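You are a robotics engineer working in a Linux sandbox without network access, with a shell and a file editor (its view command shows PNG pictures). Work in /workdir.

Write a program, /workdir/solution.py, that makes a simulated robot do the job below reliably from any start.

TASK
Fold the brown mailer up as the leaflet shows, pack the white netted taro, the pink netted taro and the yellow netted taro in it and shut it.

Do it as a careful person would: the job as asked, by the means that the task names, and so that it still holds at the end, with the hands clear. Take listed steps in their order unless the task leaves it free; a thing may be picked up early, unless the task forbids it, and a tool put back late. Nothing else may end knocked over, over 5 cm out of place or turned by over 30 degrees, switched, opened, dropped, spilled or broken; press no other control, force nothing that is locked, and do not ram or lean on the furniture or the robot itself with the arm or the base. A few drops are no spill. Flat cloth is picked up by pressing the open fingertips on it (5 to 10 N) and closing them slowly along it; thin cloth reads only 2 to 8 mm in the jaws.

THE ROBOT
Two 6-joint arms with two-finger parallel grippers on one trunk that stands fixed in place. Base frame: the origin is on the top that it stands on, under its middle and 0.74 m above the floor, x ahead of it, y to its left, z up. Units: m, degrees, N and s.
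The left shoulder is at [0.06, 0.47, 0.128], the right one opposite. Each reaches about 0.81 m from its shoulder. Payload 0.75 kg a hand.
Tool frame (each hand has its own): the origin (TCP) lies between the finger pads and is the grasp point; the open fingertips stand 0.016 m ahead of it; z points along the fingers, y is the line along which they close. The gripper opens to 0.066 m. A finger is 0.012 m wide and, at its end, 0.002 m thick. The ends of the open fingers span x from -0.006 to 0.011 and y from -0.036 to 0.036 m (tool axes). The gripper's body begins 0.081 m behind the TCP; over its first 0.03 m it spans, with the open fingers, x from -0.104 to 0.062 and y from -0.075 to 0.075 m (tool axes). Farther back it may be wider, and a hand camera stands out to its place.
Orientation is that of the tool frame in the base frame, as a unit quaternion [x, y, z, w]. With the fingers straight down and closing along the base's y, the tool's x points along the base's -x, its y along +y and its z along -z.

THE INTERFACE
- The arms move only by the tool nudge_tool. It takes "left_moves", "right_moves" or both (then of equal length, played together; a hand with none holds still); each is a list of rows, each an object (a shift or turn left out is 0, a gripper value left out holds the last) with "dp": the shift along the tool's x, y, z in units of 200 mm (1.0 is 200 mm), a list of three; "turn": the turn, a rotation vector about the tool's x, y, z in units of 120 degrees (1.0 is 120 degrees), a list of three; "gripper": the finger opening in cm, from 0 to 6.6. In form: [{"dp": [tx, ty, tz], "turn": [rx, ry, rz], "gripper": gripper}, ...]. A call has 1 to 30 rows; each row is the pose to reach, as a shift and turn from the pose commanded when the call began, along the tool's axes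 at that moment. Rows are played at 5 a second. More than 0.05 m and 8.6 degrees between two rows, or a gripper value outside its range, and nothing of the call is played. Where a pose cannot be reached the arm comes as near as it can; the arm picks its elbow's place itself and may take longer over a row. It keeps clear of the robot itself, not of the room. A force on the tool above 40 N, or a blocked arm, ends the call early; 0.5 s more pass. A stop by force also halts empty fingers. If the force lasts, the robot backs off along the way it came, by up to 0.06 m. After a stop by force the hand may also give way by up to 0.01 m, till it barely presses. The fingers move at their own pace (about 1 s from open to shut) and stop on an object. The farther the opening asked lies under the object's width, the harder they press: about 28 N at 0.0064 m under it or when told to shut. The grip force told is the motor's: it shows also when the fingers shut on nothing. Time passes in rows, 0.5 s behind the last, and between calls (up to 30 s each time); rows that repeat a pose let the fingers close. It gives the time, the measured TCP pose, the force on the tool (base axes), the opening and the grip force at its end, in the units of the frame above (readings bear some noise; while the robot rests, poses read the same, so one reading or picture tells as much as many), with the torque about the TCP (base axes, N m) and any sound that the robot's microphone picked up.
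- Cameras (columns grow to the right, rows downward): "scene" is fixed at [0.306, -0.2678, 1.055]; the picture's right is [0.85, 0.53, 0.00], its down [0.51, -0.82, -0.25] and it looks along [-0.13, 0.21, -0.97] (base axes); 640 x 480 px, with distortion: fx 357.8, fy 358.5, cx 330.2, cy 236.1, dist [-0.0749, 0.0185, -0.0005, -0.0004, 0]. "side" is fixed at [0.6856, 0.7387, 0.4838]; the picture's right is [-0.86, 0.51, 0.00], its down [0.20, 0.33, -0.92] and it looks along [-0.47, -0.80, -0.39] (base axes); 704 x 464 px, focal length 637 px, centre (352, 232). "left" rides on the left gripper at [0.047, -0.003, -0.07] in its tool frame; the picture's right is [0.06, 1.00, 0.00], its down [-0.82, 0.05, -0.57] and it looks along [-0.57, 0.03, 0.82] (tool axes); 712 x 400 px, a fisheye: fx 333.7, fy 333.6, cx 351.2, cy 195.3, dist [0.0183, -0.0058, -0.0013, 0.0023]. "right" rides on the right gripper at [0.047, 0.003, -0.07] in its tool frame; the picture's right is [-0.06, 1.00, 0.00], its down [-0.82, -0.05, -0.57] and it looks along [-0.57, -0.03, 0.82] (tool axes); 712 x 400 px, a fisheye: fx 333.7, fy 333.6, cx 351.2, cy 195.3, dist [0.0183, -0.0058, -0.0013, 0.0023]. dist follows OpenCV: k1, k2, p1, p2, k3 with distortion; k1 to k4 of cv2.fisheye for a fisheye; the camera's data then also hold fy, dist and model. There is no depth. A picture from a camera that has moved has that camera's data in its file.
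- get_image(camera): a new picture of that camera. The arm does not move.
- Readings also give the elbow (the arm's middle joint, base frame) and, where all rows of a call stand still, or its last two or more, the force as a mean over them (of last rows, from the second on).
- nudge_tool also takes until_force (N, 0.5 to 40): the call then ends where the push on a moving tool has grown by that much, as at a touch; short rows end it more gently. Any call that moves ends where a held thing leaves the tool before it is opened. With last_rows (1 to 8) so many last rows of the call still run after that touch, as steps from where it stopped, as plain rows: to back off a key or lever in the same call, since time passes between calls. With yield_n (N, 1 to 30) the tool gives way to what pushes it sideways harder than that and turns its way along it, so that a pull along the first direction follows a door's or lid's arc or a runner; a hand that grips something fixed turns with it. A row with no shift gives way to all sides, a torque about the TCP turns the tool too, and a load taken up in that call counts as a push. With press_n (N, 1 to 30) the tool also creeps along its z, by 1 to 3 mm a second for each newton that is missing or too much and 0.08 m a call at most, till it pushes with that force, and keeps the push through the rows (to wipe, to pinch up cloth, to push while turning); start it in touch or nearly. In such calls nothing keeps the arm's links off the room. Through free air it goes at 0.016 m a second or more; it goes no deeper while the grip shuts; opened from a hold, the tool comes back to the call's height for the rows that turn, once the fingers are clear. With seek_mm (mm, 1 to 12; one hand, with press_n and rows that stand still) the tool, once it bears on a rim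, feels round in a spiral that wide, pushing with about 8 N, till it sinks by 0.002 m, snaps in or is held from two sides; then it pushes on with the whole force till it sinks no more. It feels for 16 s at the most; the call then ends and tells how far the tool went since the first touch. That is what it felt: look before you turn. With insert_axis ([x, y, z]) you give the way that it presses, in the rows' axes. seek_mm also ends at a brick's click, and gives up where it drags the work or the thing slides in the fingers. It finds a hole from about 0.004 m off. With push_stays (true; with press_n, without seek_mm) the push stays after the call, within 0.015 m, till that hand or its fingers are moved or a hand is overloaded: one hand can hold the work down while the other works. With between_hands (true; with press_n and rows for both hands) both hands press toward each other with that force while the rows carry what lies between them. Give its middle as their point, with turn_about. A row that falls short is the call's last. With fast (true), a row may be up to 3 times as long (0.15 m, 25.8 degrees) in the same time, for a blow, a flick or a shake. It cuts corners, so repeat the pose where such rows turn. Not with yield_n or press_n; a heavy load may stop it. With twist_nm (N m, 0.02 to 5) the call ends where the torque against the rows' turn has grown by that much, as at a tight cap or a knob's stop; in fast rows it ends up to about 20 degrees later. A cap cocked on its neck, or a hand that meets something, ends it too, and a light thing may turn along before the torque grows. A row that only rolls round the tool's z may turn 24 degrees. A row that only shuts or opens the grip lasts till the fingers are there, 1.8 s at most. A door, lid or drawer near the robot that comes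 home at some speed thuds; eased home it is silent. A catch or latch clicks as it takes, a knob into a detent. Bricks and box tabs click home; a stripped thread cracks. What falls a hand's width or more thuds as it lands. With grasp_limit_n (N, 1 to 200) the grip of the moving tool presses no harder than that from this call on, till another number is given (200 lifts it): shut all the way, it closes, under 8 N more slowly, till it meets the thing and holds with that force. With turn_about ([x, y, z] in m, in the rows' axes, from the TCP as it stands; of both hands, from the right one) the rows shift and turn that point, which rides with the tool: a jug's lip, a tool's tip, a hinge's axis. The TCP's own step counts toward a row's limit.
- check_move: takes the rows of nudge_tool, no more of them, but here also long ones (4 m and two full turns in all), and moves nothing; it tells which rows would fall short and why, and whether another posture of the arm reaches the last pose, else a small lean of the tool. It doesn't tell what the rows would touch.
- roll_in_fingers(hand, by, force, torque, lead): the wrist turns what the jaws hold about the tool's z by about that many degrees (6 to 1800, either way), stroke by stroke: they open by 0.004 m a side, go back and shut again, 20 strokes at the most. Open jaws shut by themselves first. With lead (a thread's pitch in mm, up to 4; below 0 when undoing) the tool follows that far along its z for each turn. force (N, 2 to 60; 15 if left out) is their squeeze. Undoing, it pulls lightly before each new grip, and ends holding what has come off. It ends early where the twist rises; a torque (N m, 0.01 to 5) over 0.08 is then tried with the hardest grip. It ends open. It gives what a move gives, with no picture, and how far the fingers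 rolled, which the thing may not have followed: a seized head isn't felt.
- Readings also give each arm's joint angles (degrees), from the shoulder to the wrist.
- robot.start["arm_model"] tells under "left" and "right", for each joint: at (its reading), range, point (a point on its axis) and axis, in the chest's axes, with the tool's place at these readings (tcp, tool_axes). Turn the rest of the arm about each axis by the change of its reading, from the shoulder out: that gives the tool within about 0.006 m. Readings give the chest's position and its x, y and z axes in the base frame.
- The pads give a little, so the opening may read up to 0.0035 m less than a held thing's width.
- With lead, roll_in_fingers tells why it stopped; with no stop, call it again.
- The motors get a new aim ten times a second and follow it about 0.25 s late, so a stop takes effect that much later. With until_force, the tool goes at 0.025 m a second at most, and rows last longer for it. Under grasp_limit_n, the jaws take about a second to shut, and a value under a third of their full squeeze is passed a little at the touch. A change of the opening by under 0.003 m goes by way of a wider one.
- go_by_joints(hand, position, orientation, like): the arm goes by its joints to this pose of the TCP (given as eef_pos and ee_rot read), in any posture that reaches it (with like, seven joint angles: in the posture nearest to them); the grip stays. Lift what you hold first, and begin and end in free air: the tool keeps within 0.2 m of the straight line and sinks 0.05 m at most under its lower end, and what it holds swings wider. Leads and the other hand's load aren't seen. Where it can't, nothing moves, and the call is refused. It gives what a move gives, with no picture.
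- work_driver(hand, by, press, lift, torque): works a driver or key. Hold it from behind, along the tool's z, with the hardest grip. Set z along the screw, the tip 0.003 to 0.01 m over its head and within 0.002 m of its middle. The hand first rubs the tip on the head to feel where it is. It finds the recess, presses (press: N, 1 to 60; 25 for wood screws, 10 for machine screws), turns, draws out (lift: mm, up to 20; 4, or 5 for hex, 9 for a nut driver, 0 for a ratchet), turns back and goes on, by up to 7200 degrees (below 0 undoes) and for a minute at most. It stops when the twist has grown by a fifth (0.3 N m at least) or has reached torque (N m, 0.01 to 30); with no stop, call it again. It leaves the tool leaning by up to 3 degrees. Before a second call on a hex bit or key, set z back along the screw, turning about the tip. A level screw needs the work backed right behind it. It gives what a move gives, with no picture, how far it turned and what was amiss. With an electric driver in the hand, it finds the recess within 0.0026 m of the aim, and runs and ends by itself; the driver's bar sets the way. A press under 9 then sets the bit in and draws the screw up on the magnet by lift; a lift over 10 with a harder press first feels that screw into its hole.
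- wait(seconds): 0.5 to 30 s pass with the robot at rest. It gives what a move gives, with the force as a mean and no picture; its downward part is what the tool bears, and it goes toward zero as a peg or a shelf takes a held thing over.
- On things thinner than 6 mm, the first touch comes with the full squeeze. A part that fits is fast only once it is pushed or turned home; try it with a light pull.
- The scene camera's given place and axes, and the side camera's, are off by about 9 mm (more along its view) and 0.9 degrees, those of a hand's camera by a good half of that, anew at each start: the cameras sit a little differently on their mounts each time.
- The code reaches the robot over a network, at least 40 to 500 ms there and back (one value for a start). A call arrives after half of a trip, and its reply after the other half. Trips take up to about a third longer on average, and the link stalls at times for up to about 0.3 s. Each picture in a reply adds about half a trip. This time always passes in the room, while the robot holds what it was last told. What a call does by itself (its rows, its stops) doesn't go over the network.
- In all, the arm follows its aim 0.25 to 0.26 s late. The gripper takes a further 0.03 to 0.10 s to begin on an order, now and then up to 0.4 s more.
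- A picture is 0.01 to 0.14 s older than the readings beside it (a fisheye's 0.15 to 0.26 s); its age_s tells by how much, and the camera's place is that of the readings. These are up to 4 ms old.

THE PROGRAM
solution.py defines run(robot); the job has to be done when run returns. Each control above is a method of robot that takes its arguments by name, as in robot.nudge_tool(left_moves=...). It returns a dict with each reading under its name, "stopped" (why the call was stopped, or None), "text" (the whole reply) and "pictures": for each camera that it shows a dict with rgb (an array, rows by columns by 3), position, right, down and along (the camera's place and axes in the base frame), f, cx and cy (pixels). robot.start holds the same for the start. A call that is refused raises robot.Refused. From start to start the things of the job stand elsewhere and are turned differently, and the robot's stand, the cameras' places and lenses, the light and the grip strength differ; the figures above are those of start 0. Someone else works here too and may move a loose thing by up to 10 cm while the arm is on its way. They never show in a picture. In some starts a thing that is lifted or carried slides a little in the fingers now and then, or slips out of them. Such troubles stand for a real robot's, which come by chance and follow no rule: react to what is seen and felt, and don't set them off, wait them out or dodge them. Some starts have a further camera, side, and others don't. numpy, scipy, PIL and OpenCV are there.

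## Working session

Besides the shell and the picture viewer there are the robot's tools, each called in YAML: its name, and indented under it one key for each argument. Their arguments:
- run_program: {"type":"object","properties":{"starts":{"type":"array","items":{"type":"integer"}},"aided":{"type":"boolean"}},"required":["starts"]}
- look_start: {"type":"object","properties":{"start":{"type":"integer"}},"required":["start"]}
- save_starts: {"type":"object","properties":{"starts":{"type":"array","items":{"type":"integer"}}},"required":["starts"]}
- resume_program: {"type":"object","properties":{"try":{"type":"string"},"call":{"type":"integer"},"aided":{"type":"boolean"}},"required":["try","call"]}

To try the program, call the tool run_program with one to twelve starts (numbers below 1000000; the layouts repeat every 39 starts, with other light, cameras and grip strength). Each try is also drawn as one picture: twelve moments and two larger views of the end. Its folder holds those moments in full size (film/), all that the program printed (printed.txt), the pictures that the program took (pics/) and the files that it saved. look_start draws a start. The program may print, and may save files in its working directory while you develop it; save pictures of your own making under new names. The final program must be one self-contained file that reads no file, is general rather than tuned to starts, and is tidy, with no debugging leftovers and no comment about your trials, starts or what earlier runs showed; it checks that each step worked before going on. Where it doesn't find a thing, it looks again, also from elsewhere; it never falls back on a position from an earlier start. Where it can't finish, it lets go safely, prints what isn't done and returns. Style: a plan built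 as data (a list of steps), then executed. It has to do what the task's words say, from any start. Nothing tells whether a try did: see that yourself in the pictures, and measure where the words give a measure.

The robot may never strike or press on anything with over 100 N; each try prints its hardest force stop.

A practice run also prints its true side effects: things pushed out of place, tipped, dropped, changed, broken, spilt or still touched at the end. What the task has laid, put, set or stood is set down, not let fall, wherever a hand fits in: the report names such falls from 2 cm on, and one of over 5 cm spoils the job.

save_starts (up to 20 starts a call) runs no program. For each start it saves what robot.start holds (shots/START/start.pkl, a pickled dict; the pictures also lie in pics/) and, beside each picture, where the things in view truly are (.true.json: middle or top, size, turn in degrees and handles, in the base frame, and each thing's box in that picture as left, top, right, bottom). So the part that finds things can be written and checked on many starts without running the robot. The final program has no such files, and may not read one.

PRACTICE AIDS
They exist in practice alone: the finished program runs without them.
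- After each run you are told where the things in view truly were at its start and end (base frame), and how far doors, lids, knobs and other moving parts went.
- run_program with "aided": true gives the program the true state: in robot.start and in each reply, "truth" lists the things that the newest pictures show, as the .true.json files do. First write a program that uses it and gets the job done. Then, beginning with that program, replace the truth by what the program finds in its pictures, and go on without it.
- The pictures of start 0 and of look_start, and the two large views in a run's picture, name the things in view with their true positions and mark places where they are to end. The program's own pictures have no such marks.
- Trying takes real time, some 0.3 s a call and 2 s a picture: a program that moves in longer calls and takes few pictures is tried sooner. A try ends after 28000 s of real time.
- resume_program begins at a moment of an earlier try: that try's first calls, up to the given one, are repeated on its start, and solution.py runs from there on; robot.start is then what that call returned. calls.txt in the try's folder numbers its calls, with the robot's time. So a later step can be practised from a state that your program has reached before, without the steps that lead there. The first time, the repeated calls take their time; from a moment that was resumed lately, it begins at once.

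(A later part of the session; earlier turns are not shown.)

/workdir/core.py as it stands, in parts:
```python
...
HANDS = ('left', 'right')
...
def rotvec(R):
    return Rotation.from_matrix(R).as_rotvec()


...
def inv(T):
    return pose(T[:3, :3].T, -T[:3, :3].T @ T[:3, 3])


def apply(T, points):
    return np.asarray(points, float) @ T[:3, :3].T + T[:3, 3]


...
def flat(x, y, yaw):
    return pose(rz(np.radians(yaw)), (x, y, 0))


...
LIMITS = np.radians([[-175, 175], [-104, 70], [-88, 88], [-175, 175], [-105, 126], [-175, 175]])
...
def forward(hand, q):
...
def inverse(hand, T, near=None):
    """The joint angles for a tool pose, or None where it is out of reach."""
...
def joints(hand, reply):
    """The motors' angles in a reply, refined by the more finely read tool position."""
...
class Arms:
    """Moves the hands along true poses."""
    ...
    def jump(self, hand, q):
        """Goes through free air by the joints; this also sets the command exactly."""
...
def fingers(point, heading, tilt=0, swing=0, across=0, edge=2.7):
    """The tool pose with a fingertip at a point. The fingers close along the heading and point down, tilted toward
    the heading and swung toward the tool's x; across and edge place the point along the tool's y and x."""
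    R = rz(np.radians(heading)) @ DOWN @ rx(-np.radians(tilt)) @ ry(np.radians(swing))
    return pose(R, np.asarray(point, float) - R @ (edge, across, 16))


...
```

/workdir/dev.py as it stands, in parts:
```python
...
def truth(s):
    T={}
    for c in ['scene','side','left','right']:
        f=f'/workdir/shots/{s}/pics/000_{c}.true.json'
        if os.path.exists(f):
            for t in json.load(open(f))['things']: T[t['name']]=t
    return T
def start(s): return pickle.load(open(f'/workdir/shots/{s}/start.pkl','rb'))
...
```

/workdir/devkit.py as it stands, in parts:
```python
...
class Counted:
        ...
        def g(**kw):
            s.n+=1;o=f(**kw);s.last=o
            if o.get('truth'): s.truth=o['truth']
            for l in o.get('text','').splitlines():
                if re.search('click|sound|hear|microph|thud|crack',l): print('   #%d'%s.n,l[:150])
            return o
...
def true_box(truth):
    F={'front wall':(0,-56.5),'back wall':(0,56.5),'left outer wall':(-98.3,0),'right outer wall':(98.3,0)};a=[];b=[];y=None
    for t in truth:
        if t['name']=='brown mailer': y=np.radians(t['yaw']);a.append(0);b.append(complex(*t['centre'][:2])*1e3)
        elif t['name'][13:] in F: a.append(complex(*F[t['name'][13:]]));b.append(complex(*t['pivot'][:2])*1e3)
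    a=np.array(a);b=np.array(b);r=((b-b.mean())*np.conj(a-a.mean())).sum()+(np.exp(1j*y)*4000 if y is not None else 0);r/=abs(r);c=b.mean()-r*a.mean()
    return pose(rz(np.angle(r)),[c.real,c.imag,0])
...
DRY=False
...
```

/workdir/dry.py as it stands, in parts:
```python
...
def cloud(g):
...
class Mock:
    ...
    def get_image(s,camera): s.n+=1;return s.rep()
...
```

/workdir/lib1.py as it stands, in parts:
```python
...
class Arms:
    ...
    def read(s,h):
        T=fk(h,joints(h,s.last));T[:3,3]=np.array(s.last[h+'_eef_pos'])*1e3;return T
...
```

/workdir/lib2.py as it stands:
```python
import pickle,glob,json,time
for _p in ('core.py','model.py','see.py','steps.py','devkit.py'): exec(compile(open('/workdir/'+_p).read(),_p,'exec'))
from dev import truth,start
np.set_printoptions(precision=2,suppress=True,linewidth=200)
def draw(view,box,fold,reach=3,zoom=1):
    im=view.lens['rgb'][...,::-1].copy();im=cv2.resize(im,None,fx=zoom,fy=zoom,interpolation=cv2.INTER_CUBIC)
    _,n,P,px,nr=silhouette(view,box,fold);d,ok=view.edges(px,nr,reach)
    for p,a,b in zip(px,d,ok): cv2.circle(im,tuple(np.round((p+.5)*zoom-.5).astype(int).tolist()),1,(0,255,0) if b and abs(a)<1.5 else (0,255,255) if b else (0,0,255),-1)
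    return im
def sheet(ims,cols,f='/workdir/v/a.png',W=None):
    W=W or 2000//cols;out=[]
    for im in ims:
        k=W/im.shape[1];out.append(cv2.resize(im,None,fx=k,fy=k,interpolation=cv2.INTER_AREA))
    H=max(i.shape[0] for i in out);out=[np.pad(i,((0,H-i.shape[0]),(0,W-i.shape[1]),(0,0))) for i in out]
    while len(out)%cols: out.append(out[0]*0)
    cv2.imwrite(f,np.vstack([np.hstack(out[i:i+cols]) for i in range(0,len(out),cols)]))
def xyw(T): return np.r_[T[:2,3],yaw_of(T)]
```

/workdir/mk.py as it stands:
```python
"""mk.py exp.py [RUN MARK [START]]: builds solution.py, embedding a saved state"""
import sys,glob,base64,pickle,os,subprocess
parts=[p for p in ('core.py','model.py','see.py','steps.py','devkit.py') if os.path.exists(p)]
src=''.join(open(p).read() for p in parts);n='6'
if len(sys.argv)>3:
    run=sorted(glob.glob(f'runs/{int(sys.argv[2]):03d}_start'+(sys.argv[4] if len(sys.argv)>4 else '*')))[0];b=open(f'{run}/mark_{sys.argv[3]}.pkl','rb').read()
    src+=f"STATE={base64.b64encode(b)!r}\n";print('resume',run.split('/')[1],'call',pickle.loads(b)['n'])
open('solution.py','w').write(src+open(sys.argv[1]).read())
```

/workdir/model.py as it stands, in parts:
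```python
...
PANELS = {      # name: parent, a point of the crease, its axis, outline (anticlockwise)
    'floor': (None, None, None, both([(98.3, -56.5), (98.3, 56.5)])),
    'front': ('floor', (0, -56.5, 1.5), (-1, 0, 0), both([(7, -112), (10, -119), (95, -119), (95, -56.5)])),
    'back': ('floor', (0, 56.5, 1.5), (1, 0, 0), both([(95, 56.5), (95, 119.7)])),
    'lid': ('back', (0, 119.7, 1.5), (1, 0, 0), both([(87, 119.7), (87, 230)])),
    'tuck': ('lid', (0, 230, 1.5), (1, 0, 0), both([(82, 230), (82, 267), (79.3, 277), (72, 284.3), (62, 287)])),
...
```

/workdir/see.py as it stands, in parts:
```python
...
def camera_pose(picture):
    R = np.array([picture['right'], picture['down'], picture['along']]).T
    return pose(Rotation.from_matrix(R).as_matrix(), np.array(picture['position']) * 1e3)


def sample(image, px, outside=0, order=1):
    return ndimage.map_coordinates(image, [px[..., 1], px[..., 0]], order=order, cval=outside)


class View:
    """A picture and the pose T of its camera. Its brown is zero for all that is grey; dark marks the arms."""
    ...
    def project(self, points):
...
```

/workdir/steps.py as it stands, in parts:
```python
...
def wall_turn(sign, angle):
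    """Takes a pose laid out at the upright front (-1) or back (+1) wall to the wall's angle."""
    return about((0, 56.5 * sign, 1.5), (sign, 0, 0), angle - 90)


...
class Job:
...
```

```bash
cd /workdir; cat > des.py <<'EOF'
from lib2 import *
from dry import cloud
st=start(6);h='left';q=joints(h,st);pic=st['pictures'][h];MOUNT=inv(forward(h,q))@camera_pose(pic);print(MOUNT)
v=View(pic,camera_pose(pic));fing=cv2.dilate((pic['rgb'].max(2)<70).astype(np.uint8),np.ones((5,5)))
out=np.array([(u,w,3) for n,(a,b,c,o) in PANELS.items() if n!='floor' for u,w in o if abs(u)>100 or w>260 or w<-110])
blanks=[true_box(truth(n).values()) for n in range(39)]
def jac(q,P):
    T=forward(h,q);J=np.zeros((6,12));p=apply(T,P)
    for i in range(6):
        T2=forward(h,q+1e-6*np.eye(6)[i]);J[:3,i]=(apply(T2,P)-p)/1e-6*np.pi/180;J[3:,i]=rotvec(T2[:3,:3]@T[:3,:3].T)/1e-6
    return J,T
rng=np.random.default_rng(1);C=[];cl=cloud(66)
while len(C)<700:
    a=(int(rng.integers(15,36))*10,int(rng.integers(-4,26))*10,int(rng.integers(9,24))*10,int(rng.integers(-3,21))*10,int(rng.integers(-4,5))*10,int(rng.integers(-6,8))*10)
    T=fingers(a[:3],*a[3:]);q=inverse(h,T)
    if q is None or min((q-LIMITS[:,0]).min(),(LIMITS[:,1]-q).min())<0.25 or q[4]<0.4 or q[0]<-1.35: continue
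    P=np.vstack([apply(T,cl),apply(T,[(0,0,-200),(0,0,-240)])])
    if P[:,2].min()<75 or np.hypot(P[:,0],P[:,1]).min()<130 or P[:,1].min()<-130 or np.hypot(P[:,0]-60,P[:,1]-470).min()<170: continue
    v.T=T@MOUNT;vis=[]
    for B in blanks[::2]:
        for s in(1,-1):
            W=apply(B,out)*(1,s,1);px=v.project(W);vis.append(((sample(fing,px,1,0)==0)&(np.linalg.norm(W-v.T[:3,3],axis=1)<450)).mean())
    if np.percentile(vis,5)<0.33: continue
    J,_=jac(q,MOUNT[:3,3]);J[:3,6:9]=T[:3,:3];J[3:,9:]=T[:3,:3]
    # errors as seen at the blank
    d=np.array([230,0,0])-v.T[:3,3];K=np.array([[0,d[2],-d[1]],[-d[2],0,d[0]],[d[1],-d[0],0]])*np.pi/180
    J[:3]+=K@J[3:];J=np.c_[J,np.eye(6)[:,[0,1,5]]];J=J/np.array([.8,.8,.8,.25,.25,.25])[:,None]
    C.append((a,J.T@J,np.mean(vis),q))
B=flat(255,0,90);work=[fingers((130,0,0),90,0,10),fingers((40,-56,44),-90,0,-8),fingers((80,-56,42),-90,0,-53),fingers((35,56,160),-90,0,-12),fingers((100,20,27),-102,0,-55),fingers((200,-16,20),0,-50,0),fingers((100,-16,70),0,-40,0),fingers((80,-16,20),0,0,0),fingers((91,-20,66),-25),fingers((45,0,12),0,9,25),fingers((110,20,130),80,0,65),fingers((-35,-40,100),-90,-25,-15),wall_turn(-1,140)@fingers((40,-56,44),-90,0,-8),wall_turn(1,140)@fingers((105,56,44),-90,0,-62)]
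G=[np.c_[jac(inverse(h,B@w),(2.7,0,16))[0][:3],np.eye(3)[:,:2],np.zeros(3)] for w in work]
P0=np.diag(1/np.r_[[2]*6,[3]*3,[.7]*3,[1.5,1.5,.2]]**2)
def cost(S,full=False):
    Cv=np.linalg.inv(P0+sum(C[i][1] for i in S));e=np.array([np.diag(g@Cv@g.T) for g in G]);return np.sqrt(e) if full else np.sqrt(e.sum(1).mean())
for N in (5,7,9):
    S=list(rng.integers(0,len(C),N))
    for it in range(3):
        for k in range(N): S[k]=min((i for i in range(len(C)) if i not in S[:k]+S[k+1:]),key=lambda i:cost(S[:k]+[i]+S[k+1:]))
    print(N,cost(S),cost(S,1).max(0))
    for i in sorted(S,key=lambda i:C[i][0][3]): print('  ',C[i][0],round(C[i][2],2),np.round(np.degrees(C[i][3])))
EOF
python des.py
```

```text
Still running in the background as job /tmp/bash_jobs.1000/493030e2449e (pid 4631).
```

```bash
kill -- -$(cat /tmp/bash_jobs.1000/493030e2449e/pid); cd /workdir; cat /tmp/bash_jobs.1000/493030e2449e/stdout; python - <<'EOF'
from lib2 import *
st=start(6);h='left';q=joints(h,st);pic=st['pictures'][h];print(inv(forward(h,q))@camera_pose(pic))
v=View(pic,camera_pose(pic));fing=cv2.dilate((pic['rgb'].max(2)<70).astype(np.uint8),np.ones((5,5)));print(fing.mean())
p=start(2)['pictures'][h];v2=View(p,camera_pose(p))
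sheet([pic['rgb'][...,::-1],np.dstack([fing*255]*3),np.dstack([v.dark*255]*3),p['rgb'][...,::-1],np.dstack([np.clip(v2.brown*300+60,0,255).astype(np.uint8)]*3),np.dstack([v2.dark*255]*3)],3,W=500)
EOF
```

```text
[[  0.06  -0.82  -0.57  46.87]
 [  1.     0.05   0.03  -3.11]
 [  0.    -0.58   0.82 -70.86]
 [  0.     0.     0.     1.  ]]
0.5650737359550562
```

View /workdir/v/a.png

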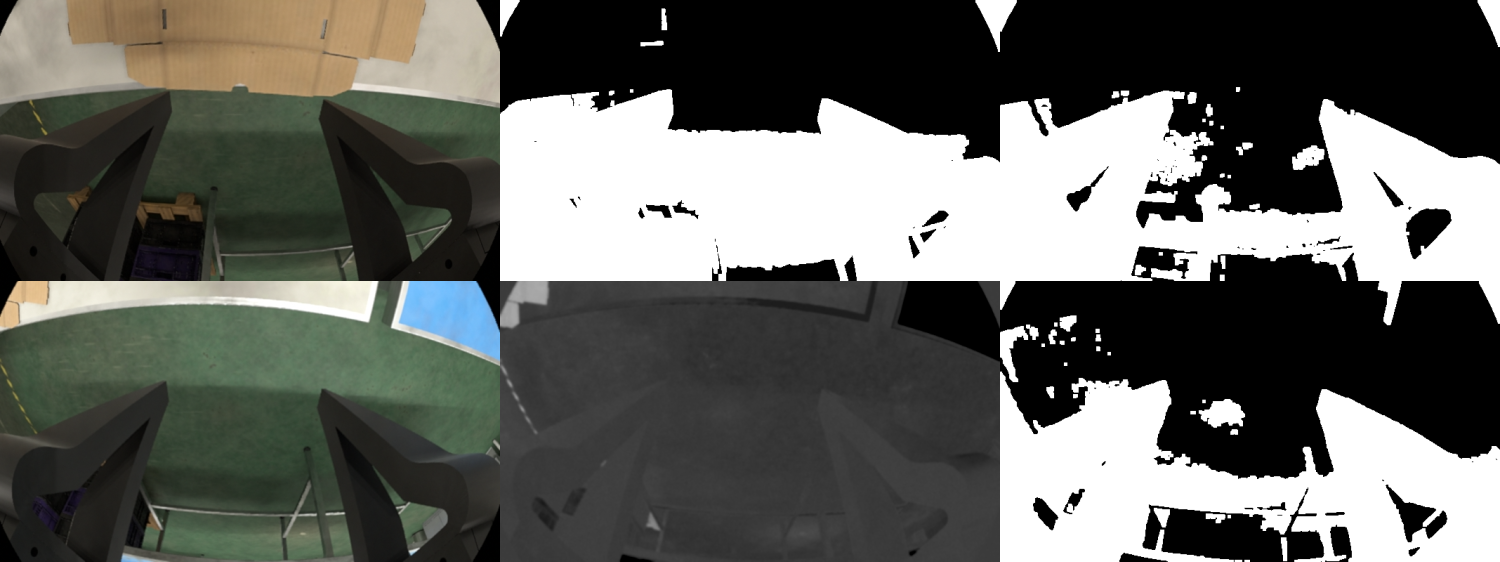

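```bash
cd /workdir; python - <<'EOF'
s=open('des.py').read()
s=s.replace("fing=cv2.dilate((pic['rgb'].max(2)<70).astype(np.uint8),np.ones((5,5)))","""fing=np.zeros((400,712),np.uint8)
for sg in (1,-1): cv2.fillPoly(fing,[np.array([(352+sg*a,b) for a,b in ((-105,125),(-110,180),(-170,400),(-360,400),(-360,205),(-250,185))],np.int32)],1)
yy,xx=np.mgrid[:400,:712];fing[np.hypot(xx-352,yy-196)>360]=1""").replace("blanks[::2]","blanks[::4]").replace("while len(C)<700:","t0=time.time()\nwhile len(C)<700 and time.time()-t0<100:").replace("B=flat(255,0,90);work","print(len(C));B=flat(255,0,90);work").replace("np.percentile(vis,5)<0.33","np.percentile(vis,10)<0.35")
open('des.py','w').write(s)
EOF
OMP_NUM_THREADS=1 timeout 400 python des.py
```

```text
[[  0.06  -0.82  -0.57  46.87]
 [  1.     0.05   0.03  -3.11]
 [  0.    -0.58   0.82 -70.86]
 [  0.     0.     0.     1.  ]]
700
5 0.8769693807037017 [0.77 0.61 0.69]
   (280, 0, 100, -30, 0, -50) 0.5 [-47.  24.   2. -57.  60. 102.]
   (190, 210, 200, 30, 20, 10) 0.46 [-75.  -3.   9.  16.  99. -17.]
   (180, 60, 160, 90, -40, 70) 0.48 [-48.  34.  -8. -63. 108. -15.]
   (190, -30, 130, 160, 10, 0) 0.46 [ -72.   40.  -44.   -8.  100. -143.]
   (230, 110, 150, 200, 30, 60) 0.53 [ -47.  -12.   52. -101.   36.  -90.]
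7 0.7362883341364915 [0.65 0.5  0.59]
   (190, 180, 120, -30, -20, 10) 0.44 [-64.  11.   7.  -3.  94.  58.]
   (280, 0, 100, -30, 0, -50) 0.5 [-47.  24.   2. -57.  60. 102.]
   (250, 110, 140, -20, 20, 20) 0.48 [-76.  14.   1.  27.  83.  25.]
   (160, 30, 220, 120, 40, 60) 0.46 [ -54.   31.  -21.  -61.  110. -113.]
   (190, -30, 130, 160, 10, 0) 0.46 [ -72.   40.  -44.   -8.  100. -143.]
   (270, 10, 160, 180, -30, 70) 0.47 [ -56.    5.   37. -133.   32.   -3.]
   (310, 230, 140, 190, 40, 70) 0.46 [ -7.   2.  48. -83.  76. -83.]
9 0.651299293057267 [0.6  0.44 0.51]
   (290, 180, 90, -30, -40, -10) 0.45 [-42.  32. -12. -18. 108.  75.]
   (250, 110, 140, -20, 20, 20) 0.48 [-76.  14.   1.  27.  83.  25.]
   (240, 130, 100, -10, 20, -60) 0.45 [ -41.   -4.   54. -102.   42.  157.]
   (190, 210, 200, 30, 20, 10) 0.46 [-75.  -3.   9.  16.  99. -17.]
   (290, -20, 220, 110, -30, 70) 0.55 [-43.  48. -48. -72. 105. -53.]
   (160, 30, 220, 120, 40, 60) 0.46 [ -54.   31.  -21.  -61.  110. -113.]
   (190, -30, 130, 160, 10, 0) 0.46 [ -72.   40.  -44.   -8.  100. -143.]
   (280, 250, 150, 160, -10, 60) 0.44 [ -8.  -6.  42. -62.  78. -43.]
   (290, 50, 190, 190, -20, 70) 0.45 [ -53.   -4.   40. -128.   25.  -21.]
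```

```bash
cd /workdir; cat > e16.py <<'EOF'
SURVEY = [((190, 210, 200), 30, 20, 10), ((290, 180, 90), -30, -40, -10), ((280, 0, 100), -30, 0, -50),
          ((250, 110, 140), -20, 20, 20), ((160, 30, 220), 120, 40, 60), ((190, -30, 130), 160, 10, 0),
          ((270, 10, 160), 180, -30, 70), ((280, 250, 150), 160, -10, 60)]
FLIP=np.diag([1.,-1,1,1])
def sided_(h,T): return T if h=='left' else FLIP@T@FLIP
def run(robot):
    R=Counted(robot);A=Arms(R);J=Job(R,A);out=[]
    home=lambda h:sided_(h,fingers((255,340,190),0,0,-35))
    def shot(c):
        r=R.get_image(camera=c)
        if not DRY: out.append((c,{h:A[h].read.copy() for h in HANDS},r['pictures'][c],r['truth'],[k for k in r]))
    for h in HANDS: A.jump(h,inverse(h,home(h)))
    shot('scene')
    for h in HANDS:
        shot(h)
        for a in SURVEY:
            try: A.jump(h,inverse(h,sided_(h,fingers(*a))))
            except R.Refused as e: print(h,a,e);continue
            if A.reply['stopped']: print(h,a,A.reply['stopped'])
            shot(h)
        A.jump(h,inverse(h,home(h)))
    pickle.dump(out,open('cal.pkl','wb'))
EOF
python mk.py e16.py; python dry.py 6 -v 2>&1 | tail -22
```

```text
jump left [ -2. -30.  40. -35.  81.  93.]
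jump right [  2. -30.  40.  35.  81. -93.]
jump left [-75.  -3.   9.  16.  99. -17.]
jump left [-42.  32. -12. -18. 108.  75.]
jump left [-47.  24.   2. -57.  60. 102.]
jump left [-76.  14.   1.  27.  83.  25.]
jump left [ -54.   31.  -21.  -61.  110. -113.]
jump left [ -72.   40.  -44.   -8.  100. -143.]
jump left [ -56.    5.   37. -133.   32.   -3.]
jump left [ -8.  -6.  42. -62.  78. -43.]
jump left [ -2. -30.  40. -35.  81.  93.]
jump right [ 75.  -3.   9. -16.  99.  17.]
jump right [ 42.  32. -12.  18. 108. -75.]
jump right [  47.   24.    2.   57.   60. -102.]
jump right [ 76.  14.   1. -27.  83. -25.]
jump right [ 54.  31. -21.  61. 110. 113.]
jump right [ 72.  40. -44.   8. 100. 143.]
jump right [ 56.   5.  37. 133.  32.   3.]
jump right [ 8. -6. 42. 62. 78. 43.]
jump right [  2. -30.  40.  35.  81. -93.]
dry ok 39 calls 60 s
```

run_program:
  starts: [6,2,7,13,19,29,30]
  aided: true

```text
start 6: the program ran to its end; ended at 53 s after 39 calls; force stops 0; side effects: none; picture: runs/041_start6/film.png
truly, at the start (base frame, m): brown mailer middle [0.242, -0.009, 0.002], turned 87.0 degrees; white netted taro middle [0.17, -0.352, 0.017], turned 163.0 degrees; brown mailer inside top [0.238, -0.009, 0.003], turned 87.0 degrees; pink netted taro middle [0.031, -0.23, 0.017], turned 146.0 degrees; yellow netted taro middle [0.046, 0.275, 0.018], turned 176.0 degrees; brown mailer front wall middle [0.329, -0.014, 0.002], turned to 0.0 degrees (shut 90.0, open 0.0); brown mailer left front ear middle [0.321, -0.134, 0.002], turned to -0.0 degrees (shut 90.0, open 0.0); brown mailer right front ear middle [0.335, 0.105, 0.002], turned to -0.0 degrees (shut 90.0, open 0.0); brown mailer back wall middle [0.154, -0.004, 0.002], turned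 to -0.0 degrees (shut 90.0, open 0.0); brown mailer left outer wall middle [0.234, -0.139, 0.002], turned to -0.0 degrees (shut 90.0, open 0.0); brown mailer right outer wall middle [0.249, 0.12, 0.002], turned to -0.0 degrees (shut 90.0, open 0.0); brown mailer left wall top middle [0.232, -0.174, 0.002], turned to 0.0 degrees (shut 90.0, open 0.0); brown mailer right wall top middle [0.251, 0.155, 0.002], turned to 0.0 degrees (shut 90.0, open 0.0); brown mailer left back ear middle [0.148, -0.124, 0.002], turned to 0.0 degrees (shut 90.0, open 0.0); brown mailer right back ear middle [0.162, 0.115, 0.002], turned to 0.0 degrees (shut 90.0, open 0.0); brown mailer left inner wall middle [0.23, -0.208, 0.002], turned to 0.0 degrees (shut 90.0, open 0.0)
truly, at the end (base frame, m): brown mailer middle [0.242, -0.009, 0.002], turned 87.0 degrees; white netted taro middle [0.17, -0.352, 0.017], turned 163.0 degrees; brown mailer inside top [0.238, -0.009, 0.003], turned 87.0 degrees; pink netted taro middle [0.031, -0.23, 0.017], turned 146.0 degrees; yellow netted taro middle [0.046, 0.275, 0.018], turned 176.0 degrees; brown mailer left inner wall middle [0.23, -0.208, 0.002], turned to 0.0 degrees (shut 90.0, open 0.0); brown mailer right inner wall middle [0.253, 0.189, 0.002], turned to 0.0 degrees (shut 90.0, open 0.0); brown mailer left wall top middle [0.232, -0.174, 0.002], turned to 0.0 degrees (shut 90.0, open 0.0); brown mailer right wall top middle [0.251, 0.155, 0.002], turned to 0.0 degrees (shut 90.0, open 0.0); brown mailer left outer wall middle [0.234, -0.139, 0.002], turned to -0.0 degrees (shut 90.0, open 0.0); brown mailer left front ear middle [0.321, -0.134, 0.002], turned to -0.0 degrees (shut 90.0, open 0.0); brown mailer right outer wall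 middle [0.249, 0.12, 0.002], turned to -0.0 degrees (shut 90.0, open 0.0); brown mailer left back ear middle [0.148, -0.124, 0.002], turned to 0.0 degrees (shut 90.0, open 0.0); brown mailer right back ear middle [0.162, 0.115, 0.002], turned to 0.0 degrees (shut 90.0, open 0.0); brown mailer right front ear middle [0.335, 0.105, 0.002], turned to -0.0 degrees (shut 90.0, open 0.0); brown mailer right lid wing middle [0.073, 0.111, 0.002], turned to 0.0 degrees (shut 90.0, open 0.0)
truly, parts that move: brown mailer front wall turns from 90 (shut) to 0 (open) degrees: 0 at the start, 0 to 0 on the way, 0 at the end; brown mailer left front ear turns from 90 (shut) to 0 (open) degrees: -0 at the start, -0 to -0 on the way, -0 at the end; brown mailer right front ear turns from 90 (shut) to 0 (open) degrees: -0 at the start, -0 to -0 on the way, -0 at the end; brown mailer back wall turns from 90 (shut) to 0 (open) degrees: -0 at the start, -0 to -0 on the way, -0 at the end; brown mailer left outer wall turns from 90 (shut) to 0 (open) degrees: -0 at the start, -0 to -0 on the way, -0 at the end; brown mailer right outer wall turns from 90 (shut) to 0 (open) degrees: -0 at the start, -0 to -0 on the way, -0 at the end; brown mailer left wall top turns from 90 (shut) to 0 (open) degrees: 0 at the start, 0 to 0 on the way, 0 at the end; brown mailer right wall top turns from 90 (shut) to 0 (open) degrees: 0 at the start, 0 to 0 on the way, 0 at the end

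start 2: the program ran to its end; ended at 49 s after 39 calls; force stops 0; side effects: none; picture: runs/041_start2/film.png
truly, at the start (base frame, m): brown mailer middle [0.255, -0.071, 0.002], turned 71.0 degrees; white netted taro middle [0.277, -0.376, 0.017], turned 145.0 degrees; brown mailer inside top [0.251, -0.07, 0.003], turned 71.0 degrees; pink netted taro middle [0.115, -0.26, 0.017], turned -153.0 degrees; yellow netted taro middle [0.217, 0.283, 0.018], turned -131.0 degrees; brown mailer left front ear middle [0.297, -0.213, 0.002], turned to -0.0 degrees (shut 90.0, open 0.0); brown mailer left inner wall middle [0.19, -0.259, 0.002], turned to 0.0 degrees (shut 90.0, open 0.0); brown mailer left wall top middle [0.201, -0.227, 0.002], turned to 0.0 degrees (shut 90.0, open 0.0); brown mailer left outer wall middle [0.212, -0.194, 0.002], turned to -0.0 degrees (shut 90.0, open 0.0); brown mailer front wall middle [0.338, -0.1, 0.002], turned to 0.0 degrees (shut 90.0, open 0.0); brown mailer left back ear middle [0.134, -0.156, 0.002], turned to 0.0 degrees (shut 90.0, open 0.0); brown mailer back wall middle [0.172, -0.042, 0.002], turned to -0.0 degrees (shut 90.0, open 0.0); brown mailer left lid wing middle [0.054, -0.118, 0.002], turned to 0.0 degrees (shut 90.0, open 0.0); brown mailer right front ear middle [0.376, 0.014, 0.002], turned to -0.0 degrees (shut 90.0, open 0.0); brown mailer right outer wall middle [0.298, 0.052, 0.002], turned to -0.0 degrees (shut 90.0, open 0.0); brown mailer lid middle [0.09, -0.014, 0.002], turned to -0.0 degrees (shut 90.0, open 0.0)
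truly, at the end (base frame, m): brown mailer middle [0.255, -0.071, 0.002], turned 71.0 degrees; white netted taro middle [0.277, -0.376, 0.017], turned 145.0 degrees; brown mailer inside top [0.251, -0.07, 0.003], turned 71.0 degrees; pink netted taro middle [0.115, -0.26, 0.017], turned -153.0 degrees; yellow netted taro middle [0.217, 0.283, 0.018], turned -131.0 degrees; brown mailer left inner wall middle [0.19, -0.259, 0.002], turned to 0.0 degrees (shut 90.0, open 0.0); brown mailer left wall top middle [0.201, -0.227, 0.002], turned to 0.0 degrees (shut 90.0, open 0.0); brown mailer left front ear middle [0.297, -0.213, 0.002], turned to -0.0 degrees (shut 90.0, open 0.0); brown mailer left outer wall middle [0.212, -0.194, 0.002], turned to -0.0 degrees (shut 90.0, open 0.0); brown mailer left back ear middle [0.134, -0.156, 0.002], turned to 0.0 degrees (shut 90.0, open 0.0); brown mailer right inner wall middle [0.32, 0.117, 0.002], turned to 0.0 degrees (shut 90.0, open 0.0); brown mailer front wall middle [0.338, -0.1, 0.002], turned to 0.0 degrees (shut 90.0, open 0.0); brown mailer right wall top middle [0.309, 0.085, 0.002], turned to 0.0 degrees (shut 90.0, open 0.0); brown mailer right back ear middle [0.212, 0.071, 0.002], turned to 0.0 degrees (shut 90.0, open 0.0); brown mailer right lid wing middle [0.126, 0.091, 0.002], turned to 0.0 degrees (shut 90.0, open 0.0); brown mailer right outer wall middle [0.298, 0.052, 0.002], turned to -0.0 degrees (shut 90.0, open 0.0)
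truly, parts that move: brown mailer left front ear turns from 90 (shut) to 0 (open) degrees: -0 at the start, -0 to -0 on the way, -0 at the end; brown mailer left inner wall turns from 90 (shut) to 0 (open) degrees: 0 at the start, 0 to 0 on the way, 0 at the end; brown mailer left wall top turns from 90 (shut) to 0 (open) degrees: 0 at the start, 0 to 0 on the way, 0 at the end; brown mailer left outer wall turns from 90 (shut) to 0 (open) degrees: -0 at the start, -0 to -0 on the way, -0 at the end; brown mailer front wall turns from 90 (shut) to 0 (open) degrees: 0 at the start, 0 to 0 on the way, 0 at the end; brown mailer left back ear turns from 90 (shut) to 0 (open) degrees: 0 at the start, 0 to 0 on the way, 0 at the end; brown mailer back wall turns from 90 (shut) to 0 (open) degrees: -0 at the start, -0 to -0 on the way, -0 at the end; brown mailer left lid wing turns from 90 (shut) to 0 (open) degrees: 0 at the start, 0 to 0 on the way, 0 at the end

start 7: the program ran to its end; ended at 67 s after 39 calls; force stops 0; side effects: none; picture: runs/041_start7/film.png
truly, at the start (base frame, m): brown mailer middle [0.194, 0.028, 0.002], turned 112.0 degrees; white netted taro middle [0.277, -0.233, 0.017], turned 173.0 degrees; brown mailer inside top [0.19, 0.026, 0.003], turned 112.0 degrees; pink netted taro middle [0.049, -0.259, 0.017], turned 152.0 degrees; yellow netted taro middle [0.284, 0.383, 0.018], turned 163.0 degrees; brown mailer left inner wall middle [0.268, -0.157, 0.002], turned to 0.0 degrees (shut 90.0, open 0.0); brown mailer left wall top middle [0.255, -0.125, 0.002], turned to 0.0 degrees (shut 90.0, open 0.0); brown mailer left front ear middle [0.319, -0.051, 0.002], turned to -0.0 degrees (shut 90.0, open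 0.0); brown mailer front wall middle [0.275, 0.06, 0.002], turned to 0.0 degrees (shut 90.0, open 0.0); brown mailer left outer wall middle [0.242, -0.093, 0.002], turned to -0.0 degrees (shut 90.0, open 0.0); brown mailer right front ear middle [0.23, 0.171, 0.002], turned to -0.0 degrees (shut 90.0, open 0.0); brown mailer left back ear middle [0.158, -0.116, 0.002], turned to 0.0 degrees (shut 90.0, open 0.0); brown mailer right outer wall middle [0.145, 0.149, 0.002], turned to -0.0 degrees (shut 90.0, open 0.0); brown mailer right wall top middle [0.133, 0.181, 0.002], turned to 0.0 degrees (shut 90.0, open 0.0); brown mailer right inner wall middle [0.12, 0.213, 0.002], turned to 0.0 degrees (shut 90.0, open 0.0); brown mailer back wall middle [0.112, -0.005, 0.002], turned to -0.0 degrees (shut 90.0, open 0.0)
truly, at the end (base frame, m): brown mailer middle [0.194, 0.028, 0.002], turned 112.0 degrees; white netted taro middle [0.277, -0.233, 0.017], turned 173.0 degrees; brown mailer inside top [0.19, 0.026, 0.003], turned 112.0 degrees; pink netted taro middle [0.049, -0.259, 0.017], turned 152.0 degrees; yellow netted taro middle [0.284, 0.383, 0.018], turned 163.0 degrees; brown mailer right front ear middle [0.23, 0.171, 0.002], turned to -0.0 degrees (shut 90.0, open 0.0); brown mailer left inner wall middle [0.268, -0.157, 0.002], turned to 0.0 degrees (shut 90.0, open 0.0); brown mailer right inner wall middle [0.12, 0.213, 0.002], turned to 0.0 degrees (shut 90.0, open 0.0); brown mailer right wall top middle [0.133, 0.181, 0.002], turned to 0.0 degrees (shut 90.0, open 0.0); brown mailer left wall top middle [0.255, -0.125, 0.002], turned to 0.0 degrees (shut 90.0, open 0.0); brown mailer right outer wall middle [0.145, 0.149, 0.002], turned to -0.0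 degrees (shut 90.0, open 0.0); brown mailer left back ear middle [0.158, -0.116, 0.002], turned to 0.0 degrees (shut 90.0, open 0.0); brown mailer left outer wall middle [0.242, -0.093, 0.002], turned to -0.0 degrees (shut 90.0, open 0.0); brown mailer left lid wing middle [0.072, -0.139, 0.002], turned to 0.0 degrees (shut 90.0, open 0.0); brown mailer front wall middle [0.275, 0.06, 0.002], turned to 0.0 degrees (shut 90.0, open 0.0); brown mailer left front ear middle [0.319, -0.051, 0.002], turned to -0.0 degrees (shut 90.0, open 0.0)
truly, parts that move: brown mailer left inner wall turns from 90 (shut) to 0 (open) degrees: 0 at the start, 0 to 0 on the way, 0 at the end; brown mailer left wall top turns from 90 (shut) to 0 (open) degrees: 0 at the start, 0 to 0 on the way, 0 at the end; brown mailer left front ear turns from 90 (shut) to 0 (open) degrees: -0 at the start, -0 to -0 on the way, -0 at the end; brown mailer front wall turns from 90 (shut) to 0 (open) degrees: 0 at the start, 0 to 0 on the way, 0 at the end; brown mailer left outer wall turns from 90 (shut) to 0 (open) degrees: -0 at the start, -0 to -0 on the way, -0 at the end; brown mailer right front ear turns from 90 (shut) to 0 (open) degrees: -0 at the start, -0 to -0 on the way, -0 at the end; brown mailer left back ear turns from 90 (shut) to 0 (open) degrees: 0 at the start, 0 to 0 on the way, 0 at the end; brown mailer right outer wall turns from 90 (shut) to 0 (open) degrees: -0 at the start, -0 to -0 on the way, -0 at the end

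start 13: the program ran to its end; ended at 51 s after 39 calls; force stops 0; side effects: none; picture: runs/041_start13/film.png
truly, at the start (base frame, m): brown mailer middle [0.301, 0.025, 0.002], turned 95.0 degrees; white netted taro middle [0.262, -0.326, 0.017], turned 147.0 degrees; brown mailer inside top [0.297, 0.025, 0.003], turned 95.0 degrees; pink netted taro middle [0.188, -0.163, 0.017], turned 149.0 degrees; yellow netted taro middle [0.182, 0.261, 0.018], turned 158.0 degrees; brown mailer front wall middle [0.389, 0.033, 0.002], turned to -0.0 degrees (shut 90.0, open 0.0); brown mailer right front ear middle [0.377, 0.152, 0.002], turned to -0.0 degrees (shut 90.0, open 0.0); brown mailer right outer wall middle [0.29, 0.155, 0.002], turned to -0.0 degrees (shut 90.0, open 0.0); brown mailer right wall top middle [0.286, 0.189, 0.002], turned to 0.0 degrees (shut 90.0, open 0.0); brown mailer back wall middle [0.213, 0.017, 0.002], turned to -0.0 degrees (shut 90.0, open 0.0); brown mailer right back ear middle [0.204, 0.137, 0.002], turned to 0.0 degrees (shut 90.0, open 0.0); brown mailer right inner wall middle [0.283, 0.223, 0.002], turned to 0.0 degrees (shut 90.0, open 0.0); brown mailer left front ear middle [0.398, -0.087, 0.002], turned to -0.0 degrees (shut 90.0, open 0.0); brown mailer left outer wall middle [0.313, -0.104, 0.002], turned to -0.0 degrees (shut 90.0, open 0.0); brown mailer left back ear middle [0.226, -0.102, 0.002], turned to 0.0 degrees (shut 90.0, open 0.0); brown mailer left wall top middle [0.316, -0.139, 0.002], turned to 0.0 degrees (shut 90.0, open 0.0)
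truly, at the end (base frame, m): brown mailer middle [0.301, 0.025, 0.002], turned 95.0 degrees; white netted taro middle [0.262, -0.326, 0.017], turned 147.0 degrees; brown mailer inside top [0.297, 0.025, 0.003], turned 95.0 degrees; pink netted taro middle [0.188, -0.163, 0.017], turned 149.0 degrees; yellow netted taro middle [0.182, 0.261, 0.018], turned 158.0 degrees; brown mailer right inner wall middle [0.283, 0.223, 0.002], turned to 0.0 degrees (shut 90.0, open 0.0); brown mailer right wall top middle [0.286, 0.189, 0.002], turned to 0.0 degrees (shut 90.0, open 0.0); brown mailer left inner wall middle [0.319, -0.173, 0.002], turned to 0.0 degrees (shut 90.0, open 0.0); brown mailer right outer wall middle [0.29, 0.155, 0.002], turned to -0.0 degrees (shut 90.0, open 0.0); brown mailer left wall top middle [0.316, -0.139, 0.002], turned to 0.0 degrees (shut 90.0, open 0.0); brown mailer right back ear middle [0.204, 0.137, 0.002], turned to 0.0 degrees (shut 90.0, open 0.0); brown mailer right front ear middle [0.377, 0.152, 0.002], turned to -0.0 degrees (shut 90.0, open 0.0); brown mailer left back ear middle [0.226, -0.102, 0.002], turned to 0.0 degrees (shut 90.0, open 0.0); brown mailer left outer wall middle [0.313, -0.104, 0.002], turned to -0.0 degrees (shut 90.0, open 0.0); brown mailer right lid wing middle [0.117, 0.119, 0.002], turned to 0.0 degrees (shut 90.0, open 0.0); brown mailer left lid wing middle [0.137, -0.1, 0.002], turned to 0.0 degrees (shut 90.0, open 0.0)
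truly, parts that move: brown mailer front wall turns from 90 (shut) to 0 (open) degrees: -0 at the start, -0 to -0 on the way, -0 at the end; brown mailer right front ear turns from 90 (shut) to 0 (open) degrees: -0 at the start, -0 to -0 on the way, -0 at the end; brown mailer right outer wall turns from 90 (shut) to 0 (open) degrees: -0 at the start, -0 to -0 on the way, -0 at the end; brown mailer right wall top turns from 90 (shut) to 0 (open) degrees: 0 at the start, 0 to 0 on the way, 0 at the end; brown mailer back wall turns from 90 (shut) to 0 (open) degrees: -0 at the start, -0 to -0 on the way, -0 at the end; brown mailer right back ear turns from 90 (shut) to 0 (open) degrees: 0 at the start, 0 to 0 on the way, 0 at the end; brown mailer right inner wall turns from 90 (shut) to 0 (open) degrees: 0 at the start, 0 to 0 on the way, 0 at the end; brown mailer left front ear turns from 90 (shut) to 0 (open) degrees: -0 at the start, -0 to -0 on the way, -0 at the end

start 19: the program ran to its end; ended at 53 s after 39 calls; force stops 0; side effects: none; picture: runs/041_start19/film.png
truly, at the start (base frame, m): brown mailer middle [0.211, 0.009, 0.002], turned 110.0 degrees; white netted taro middle [0.28, -0.223, 0.017], turned -164.0 degrees; brown mailer inside top [0.207, 0.007, 0.003], turned 110.0 degrees; pink netted taro middle [0.005, -0.225, 0.017], turned 168.0 degrees; yellow netted taro middle [0.169, 0.331, 0.018], turned -155.0 degrees; brown mailer right front ear middle [0.252, 0.151, 0.002], turned to -0.0 degrees (shut 90.0, open 0.0); brown mailer front wall middle [0.293, 0.038, 0.002], turned to -0.0 degrees (shut 90.0, open 0.0); brown mailer left inner wall middle [0.279, -0.179, 0.002], turned to -0.0 degrees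 (shut 90.0, open 0.0); brown mailer right outer wall middle [0.167, 0.131, 0.002], turned to 0.0 degrees (shut 90.0, open 0.0); brown mailer left wall top middle [0.267, -0.147, 0.002], turned to -0.0 degrees (shut 90.0, open 0.0); brown mailer left outer wall middle [0.255, -0.114, 0.002], turned to -0.0 degrees (shut 90.0, open 0.0); brown mailer right wall top middle [0.155, 0.164, 0.002], turned to -0.0 degrees (shut 90.0, open 0.0); brown mailer left front ear middle [0.333, -0.075, 0.002], turned to -0.0 degrees (shut 90.0, open 0.0); brown mailer right inner wall middle [0.143, 0.196, 0.002], turned to -0.0 degrees (shut 90.0, open 0.0); brown mailer left back ear middle [0.17, -0.134, 0.002], turned to 0.0 degrees (shut 90.0, open 0.0); brown mailer right back ear middle [0.089, 0.092, 0.002], turned to 0.0 degrees (shut 90.0, open 0.0)
truly, at the end (base frame, m): brown mailer middle [0.211, 0.009, 0.002], turned 110.0 degrees; white netted taro middle [0.28, -0.223, 0.017], turned -164.0 degrees; brown mailer inside top [0.207, 0.007, 0.003], turned 110.0 degrees; pink netted taro middle [0.005, -0.225, 0.017], turned 168.0 degrees; yellow netted taro middle [0.169, 0.331, 0.018], turned -155.0 degrees; brown mailer left inner wall middle [0.279, -0.179, 0.002], turned to -0.0 degrees (shut 90.0, open 0.0); brown mailer right inner wall middle [0.143, 0.196, 0.002], turned to -0.0 degrees (shut 90.0, open 0.0); brown mailer right front ear middle [0.252, 0.151, 0.002], turned to -0.0 degrees (shut 90.0, open 0.0); brown mailer left wall top middle [0.267, -0.147, 0.002], turned to -0.0 degrees (shut 90.0, open 0.0); brown mailer right wall top middle [0.155, 0.164, 0.002], turned to -0.0 degrees (shut 90.0, open 0.0); brown mailer left back ear middle [0.17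, -0.134, 0.002], turned to 0.0 degrees (shut 90.0, open 0.0); brown mailer left outer wall middle [0.255, -0.114, 0.002], turned to -0.0 degrees (shut 90.0, open 0.0); brown mailer right outer wall middle [0.167, 0.131, 0.002], turned to 0.0 degrees (shut 90.0, open 0.0); brown mailer left lid wing middle [0.084, -0.155, 0.002], turned to 0.0 degrees (shut 90.0, open 0.0); brown mailer left front ear middle [0.333, -0.075, 0.002], turned to -0.0 degrees (shut 90.0, open 0.0); brown mailer right back ear middle [0.089, 0.092, 0.002], turned to 0.0 degrees (shut 90.0, open 0.0)
truly, parts that move: brown mailer right front ear turns from 90 (shut) to 0 (open) degrees: -0 at the start, -0 to -0 on the way, -0 at the end; brown mailer front wall turns from 90 (shut) to 0 (open) degrees: -0 at the start, -0 to -0 on the way, -0 at the end; brown mailer left inner wall turns from 90 (shut) to 0 (open) degrees: -0 at the start, -0 to -0 on the way, -0 at the end; brown mailer right outer wall turns from 90 (shut) to 0 (open) degrees: 0 at the start, 0 to 0 on the way, 0 at the end; brown mailer left wall top turns from 90 (shut) to 0 (open) degrees: -0 at the start, -0 to -0 on the way, -0 at the end; brown mailer left outer wall turns from 90 (shut) to 0 (open) degrees: -0 at the start, -0 to -0 on the way, -0 at the end; brown mailer right wall top turns from 90 (shut) to 0 (open) degrees: -0 at the start, -0 to -0 on the way, -0 at the end; brown mailer left front ear turns from 90 (shut) to 0 (open) degrees: -0 at the start, -0 to -0 on the way, -0 at the end

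start 29: the program ran to its end; ended at 49 s after 39 calls; force stops 0; side effects: none; picture: runs/041_start29/film.png
truly, at the start (base frame, m): brown mailer middle [0.208, 0.131, 0.002], turned 62.0 degrees; white netted taro middle [0.141, -0.241, 0.017], turned 179.0 degrees; brown mailer inside top [0.205, 0.133, 0.003], turned 62.0 degrees; pink netted taro middle [0.029, -0.135, 0.017], turned 165.0 degrees; yellow netted taro middle [0.309, 0.372, 0.018], turned -165.0 degrees; brown mailer left front ear middle [0.228, -0.015, 0.002], turned to -0.0 degrees (shut 90.0, open 0.0); brown mailer front wall middle [0.286, 0.09, 0.002], turned to 0.0 degrees (shut 90.0, open 0.0); brown mailer left outer wall middle [0.147, 0.017, 0.002], turned to -0.0 degrees (shut 90.0, open 0.0); brown mailer left wall top middle [0.13, -0.014, 0.002], turned to 0.0 degrees (shut 90.0, open 0.0); brown mailer left inner wall middle [0.114, -0.044, 0.002], turned to 0.0 degrees (shut 90.0, open 0.0); brown mailer right front ear middle [0.341, 0.196, 0.002], turned to -0.0 degrees (shut 90.0, open 0.0); brown mailer right inner wall middle [0.303, 0.307, 0.002], turned to 0.0 degrees (shut 90.0, open 0.0); brown mailer left back ear middle [0.075, 0.067, 0.002], turned to 0.0 degrees (shut 90.0, open 0.0); brown mailer back wall middle [0.131, 0.173, 0.002], turned to -0.0 degrees (shut 90.0, open 0.0); brown mailer right wall top middle [0.286, 0.277, 0.002], turned to 0.0 degrees (shut 90.0, open 0.0); brown mailer right outer wall middle [0.27, 0.246, 0.002], turned to -0.0 degrees (shut 90.0, open 0.0)
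truly, at the end (base frame, m): brown mailer middle [0.208, 0.131, 0.002], turned 62.0 degrees; white netted taro middle [0.141, -0.241, 0.017], turned 179.0 degrees; brown mailer inside top [0.205, 0.133, 0.003], turned 62.0 degrees; pink netted taro middle [0.029, -0.135, 0.017], turned 165.0 degrees; yellow netted taro middle [0.309, 0.372, 0.018], turned -165.0 degrees; brown mailer right inner wall middle [0.303, 0.307, 0.002], turned to 0.0 degrees (shut 90.0, open 0.0); brown mailer right wall top middle [0.286, 0.277, 0.002], turned to 0.0 degrees (shut 90.0, open 0.0); brown mailer right back ear middle [0.189, 0.278, 0.002], turned to 0.0 degrees (shut 90.0, open 0.0); brown mailer right outer wall middle [0.27, 0.246, 0.002], turned to -0.0 degrees (shut 90.0, open 0.0); brown mailer right lid wing middle [0.106, 0.311, 0.002], turned to 0.0 degrees (shut 90.0, open 0.0); brown mailer right front ear middle [0.341, 0.196, 0.002], turned to -0.0 degrees (shut 90.0, open 0.0); brown mailer back wall middle [0.131, 0.173, 0.002], turned to -0.0 degrees (shut 90.0, open 0.0); brown mailer lid middle [0.055, 0.214, 0.002], turned to -0.0 degrees (shut 90.0, open 0.0); brown mailer front wall middle [0.286, 0.09, 0.002], turned to 0.0 degrees (shut 90.0, open 0.0); brown mailer tuck flap middle [-0.018, 0.253, 0.002], turned to -0.0 degrees (shut 90.0, open 0.0); brown mailer left front ear middle [0.228, -0.015, 0.002], turned to -0.0 degrees (shut 90.0, open 0.0)
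truly, parts that move: brown mailer left front ear turns from 90 (shut) to 0 (open) degrees: -0 at the start, -0 to -0 on the way, -0 at the end; brown mailer front wall turns from 90 (shut) to 0 (open) degrees: 0 at the start, 0 to 0 on the way, 0 at the end; brown mailer left outer wall turns from 90 (shut) to 0 (open) degrees: -0 at the start, -0 to -0 on the way, -0 at the end; brown mailer left wall top turns from 90 (shut) to 0 (open) degrees: 0 at the start, 0 to 0 on the way, 0 at the end; brown mailer left inner wall turns from 90 (shut) to 0 (open) degrees: 0 at the start, 0 to 0 on the way, 0 at the end; brown mailer right front ear turns from 90 (shut) to 0 (open) degrees: -0 at the start, -0 to -0 on the way, -0 at the end; brown mailer right inner wall turns from 90 (shut) to 0 (open) degrees: 0 at the start, 0 to 0 on the way, 0 at the end; brown mailer left back ear turns from 90 (shut) to 0 (open) degrees: 0 at the start, 0 to 0 on the way, 0 at the end

start 30: the program ran to its end; ended at 53 s after 39 calls; force stops 0; side effects: none; picture: runs/041_start30/film.png
truly, at the start (base frame, m): brown mailer middle [0.282, -0.074, 0.002], turned 91.0 degrees; white netted taro middle [0.111, -0.352, 0.017], turned 164.0 degrees; brown mailer inside top [0.278, -0.074, 0.003], turned 91.0 degrees; pink netted taro middle [0.081, -0.258, 0.017], turned -180.0 degrees; yellow netted taro middle [0.265, 0.317, 0.018], turned -129.0 degrees; brown mailer right outer wall middle [0.279, 0.056, 0.002], turned to -0.0 degrees (shut 90.0, open 0.0); brown mailer right front ear middle [0.366, 0.048, 0.002], turned to -0.0 degrees (shut 90.0, open 0.0); brown mailer right wall top middle [0.278, 0.091, 0.002], turned to 0.0 degrees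 (shut 90.0, open 0.0); brown mailer right back ear middle [0.192, 0.044, 0.002], turned to 0.0 degrees (shut 90.0, open 0.0); brown mailer front wall middle [0.369, -0.072, 0.002], turned to -0.0 degrees (shut 90.0, open 0.0); brown mailer back wall middle [0.194, -0.076, 0.002], turned to -0.0 degrees (shut 90.0, open 0.0); brown mailer right inner wall middle [0.277, 0.125, 0.002], turned to 0.0 degrees (shut 90.0, open 0.0); brown mailer right lid wing middle [0.104, 0.032, 0.002], turned to 0.0 degrees (shut 90.0, open 0.0); brown mailer lid middle [0.107, -0.078, 0.002], turned to -0.0 degrees (shut 90.0, open 0.0); brown mailer left outer wall middle [0.285, -0.204, 0.002], turned to -0.0 degrees (shut 90.0, open 0.0); brown mailer left front ear middle [0.371, -0.192, 0.002], turned to -0.0 degrees (shut 90.0, open 0.0)
truly, at the end (base frame, m): brown mailer middle [0.282, -0.074, 0.002], turned 91.0 degrees; white netted taro middle [0.111, -0.352, 0.017], turned 164.0 degrees; brown mailer inside top [0.278, -0.074, 0.003], turned 91.0 degrees; pink netted taro middle [0.081, -0.258, 0.017], turned -180.0 degrees; yellow netted taro middle [0.265, 0.317, 0.018], turned -129.0 degrees; brown mailer left inner wall middle [0.286, -0.273, 0.002], turned to 0.0 degrees (shut 90.0, open 0.0); brown mailer left wall top middle [0.285, -0.239, 0.002], turned to 0.0 degrees (shut 90.0, open 0.0); brown mailer left outer wall middle [0.285, -0.204, 0.002], turned to -0.0 degrees (shut 90.0, open 0.0); brown mailer left back ear middle [0.198, -0.196, 0.002], turned to 0.0 degrees (shut 90.0, open 0.0); brown mailer left front ear middle [0.371, -0.192, 0.002], turned to -0.0 degrees (shut 90.0, open 0.0); brown mailer left lid wing middle [0.109, -0.188, 0.002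], turned to 0.0 degrees (shut 90.0, open 0.0); brown mailer right inner wall middle [0.277, 0.125, 0.002], turned to 0.0 degrees (shut 90.0, open 0.0); brown mailer right wall top middle [0.278, 0.091, 0.002], turned to 0.0 degrees (shut 90.0, open 0.0); brown mailer back wall middle [0.194, -0.076, 0.002], turned to -0.0 degrees (shut 90.0, open 0.0); brown mailer right outer wall middle [0.279, 0.056, 0.002], turned to -0.0 degrees (shut 90.0, open 0.0); brown mailer front wall middle [0.369, -0.072, 0.002], turned to -0.0 degrees (shut 90.0, open 0.0)
truly, parts that move: brown mailer right outer wall turns from 90 (shut) to 0 (open) degrees: -0 at the start, -0 to -0 on the way, -0 at the end; brown mailer right front ear turns from 90 (shut) to 0 (open) degrees: -0 at the start, -0 to -0 on the way, -0 at the end; brown mailer right wall top turns from 90 (shut) to 0 (open) degrees: 0 at the start, 0 to 0 on the way, 0 at the end; brown mailer right back ear turns from 90 (shut) to 0 (open) degrees: 0 at the start, 0 to 0 on the way, 0 at the end; brown mailer front wall turns from 90 (shut) to 0 (open) degrees: -0 at the start, -0 to -0 on the way, -0 at the end; brown mailer back wall turns from 90 (shut) to 0 (open) degrees: -0 at the start, -0 to -0 on the way, -0 at the end; brown mailer right inner wall turns from 90 (shut) to 0 (open) degrees: 0 at the start, 0 to 0 on the way, 0 at the end; brown mailer right lid wing turns from 90 (shut) to 0 (open) degrees: 0 at the start, 0 to 0 on the way, 0 at the end
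```

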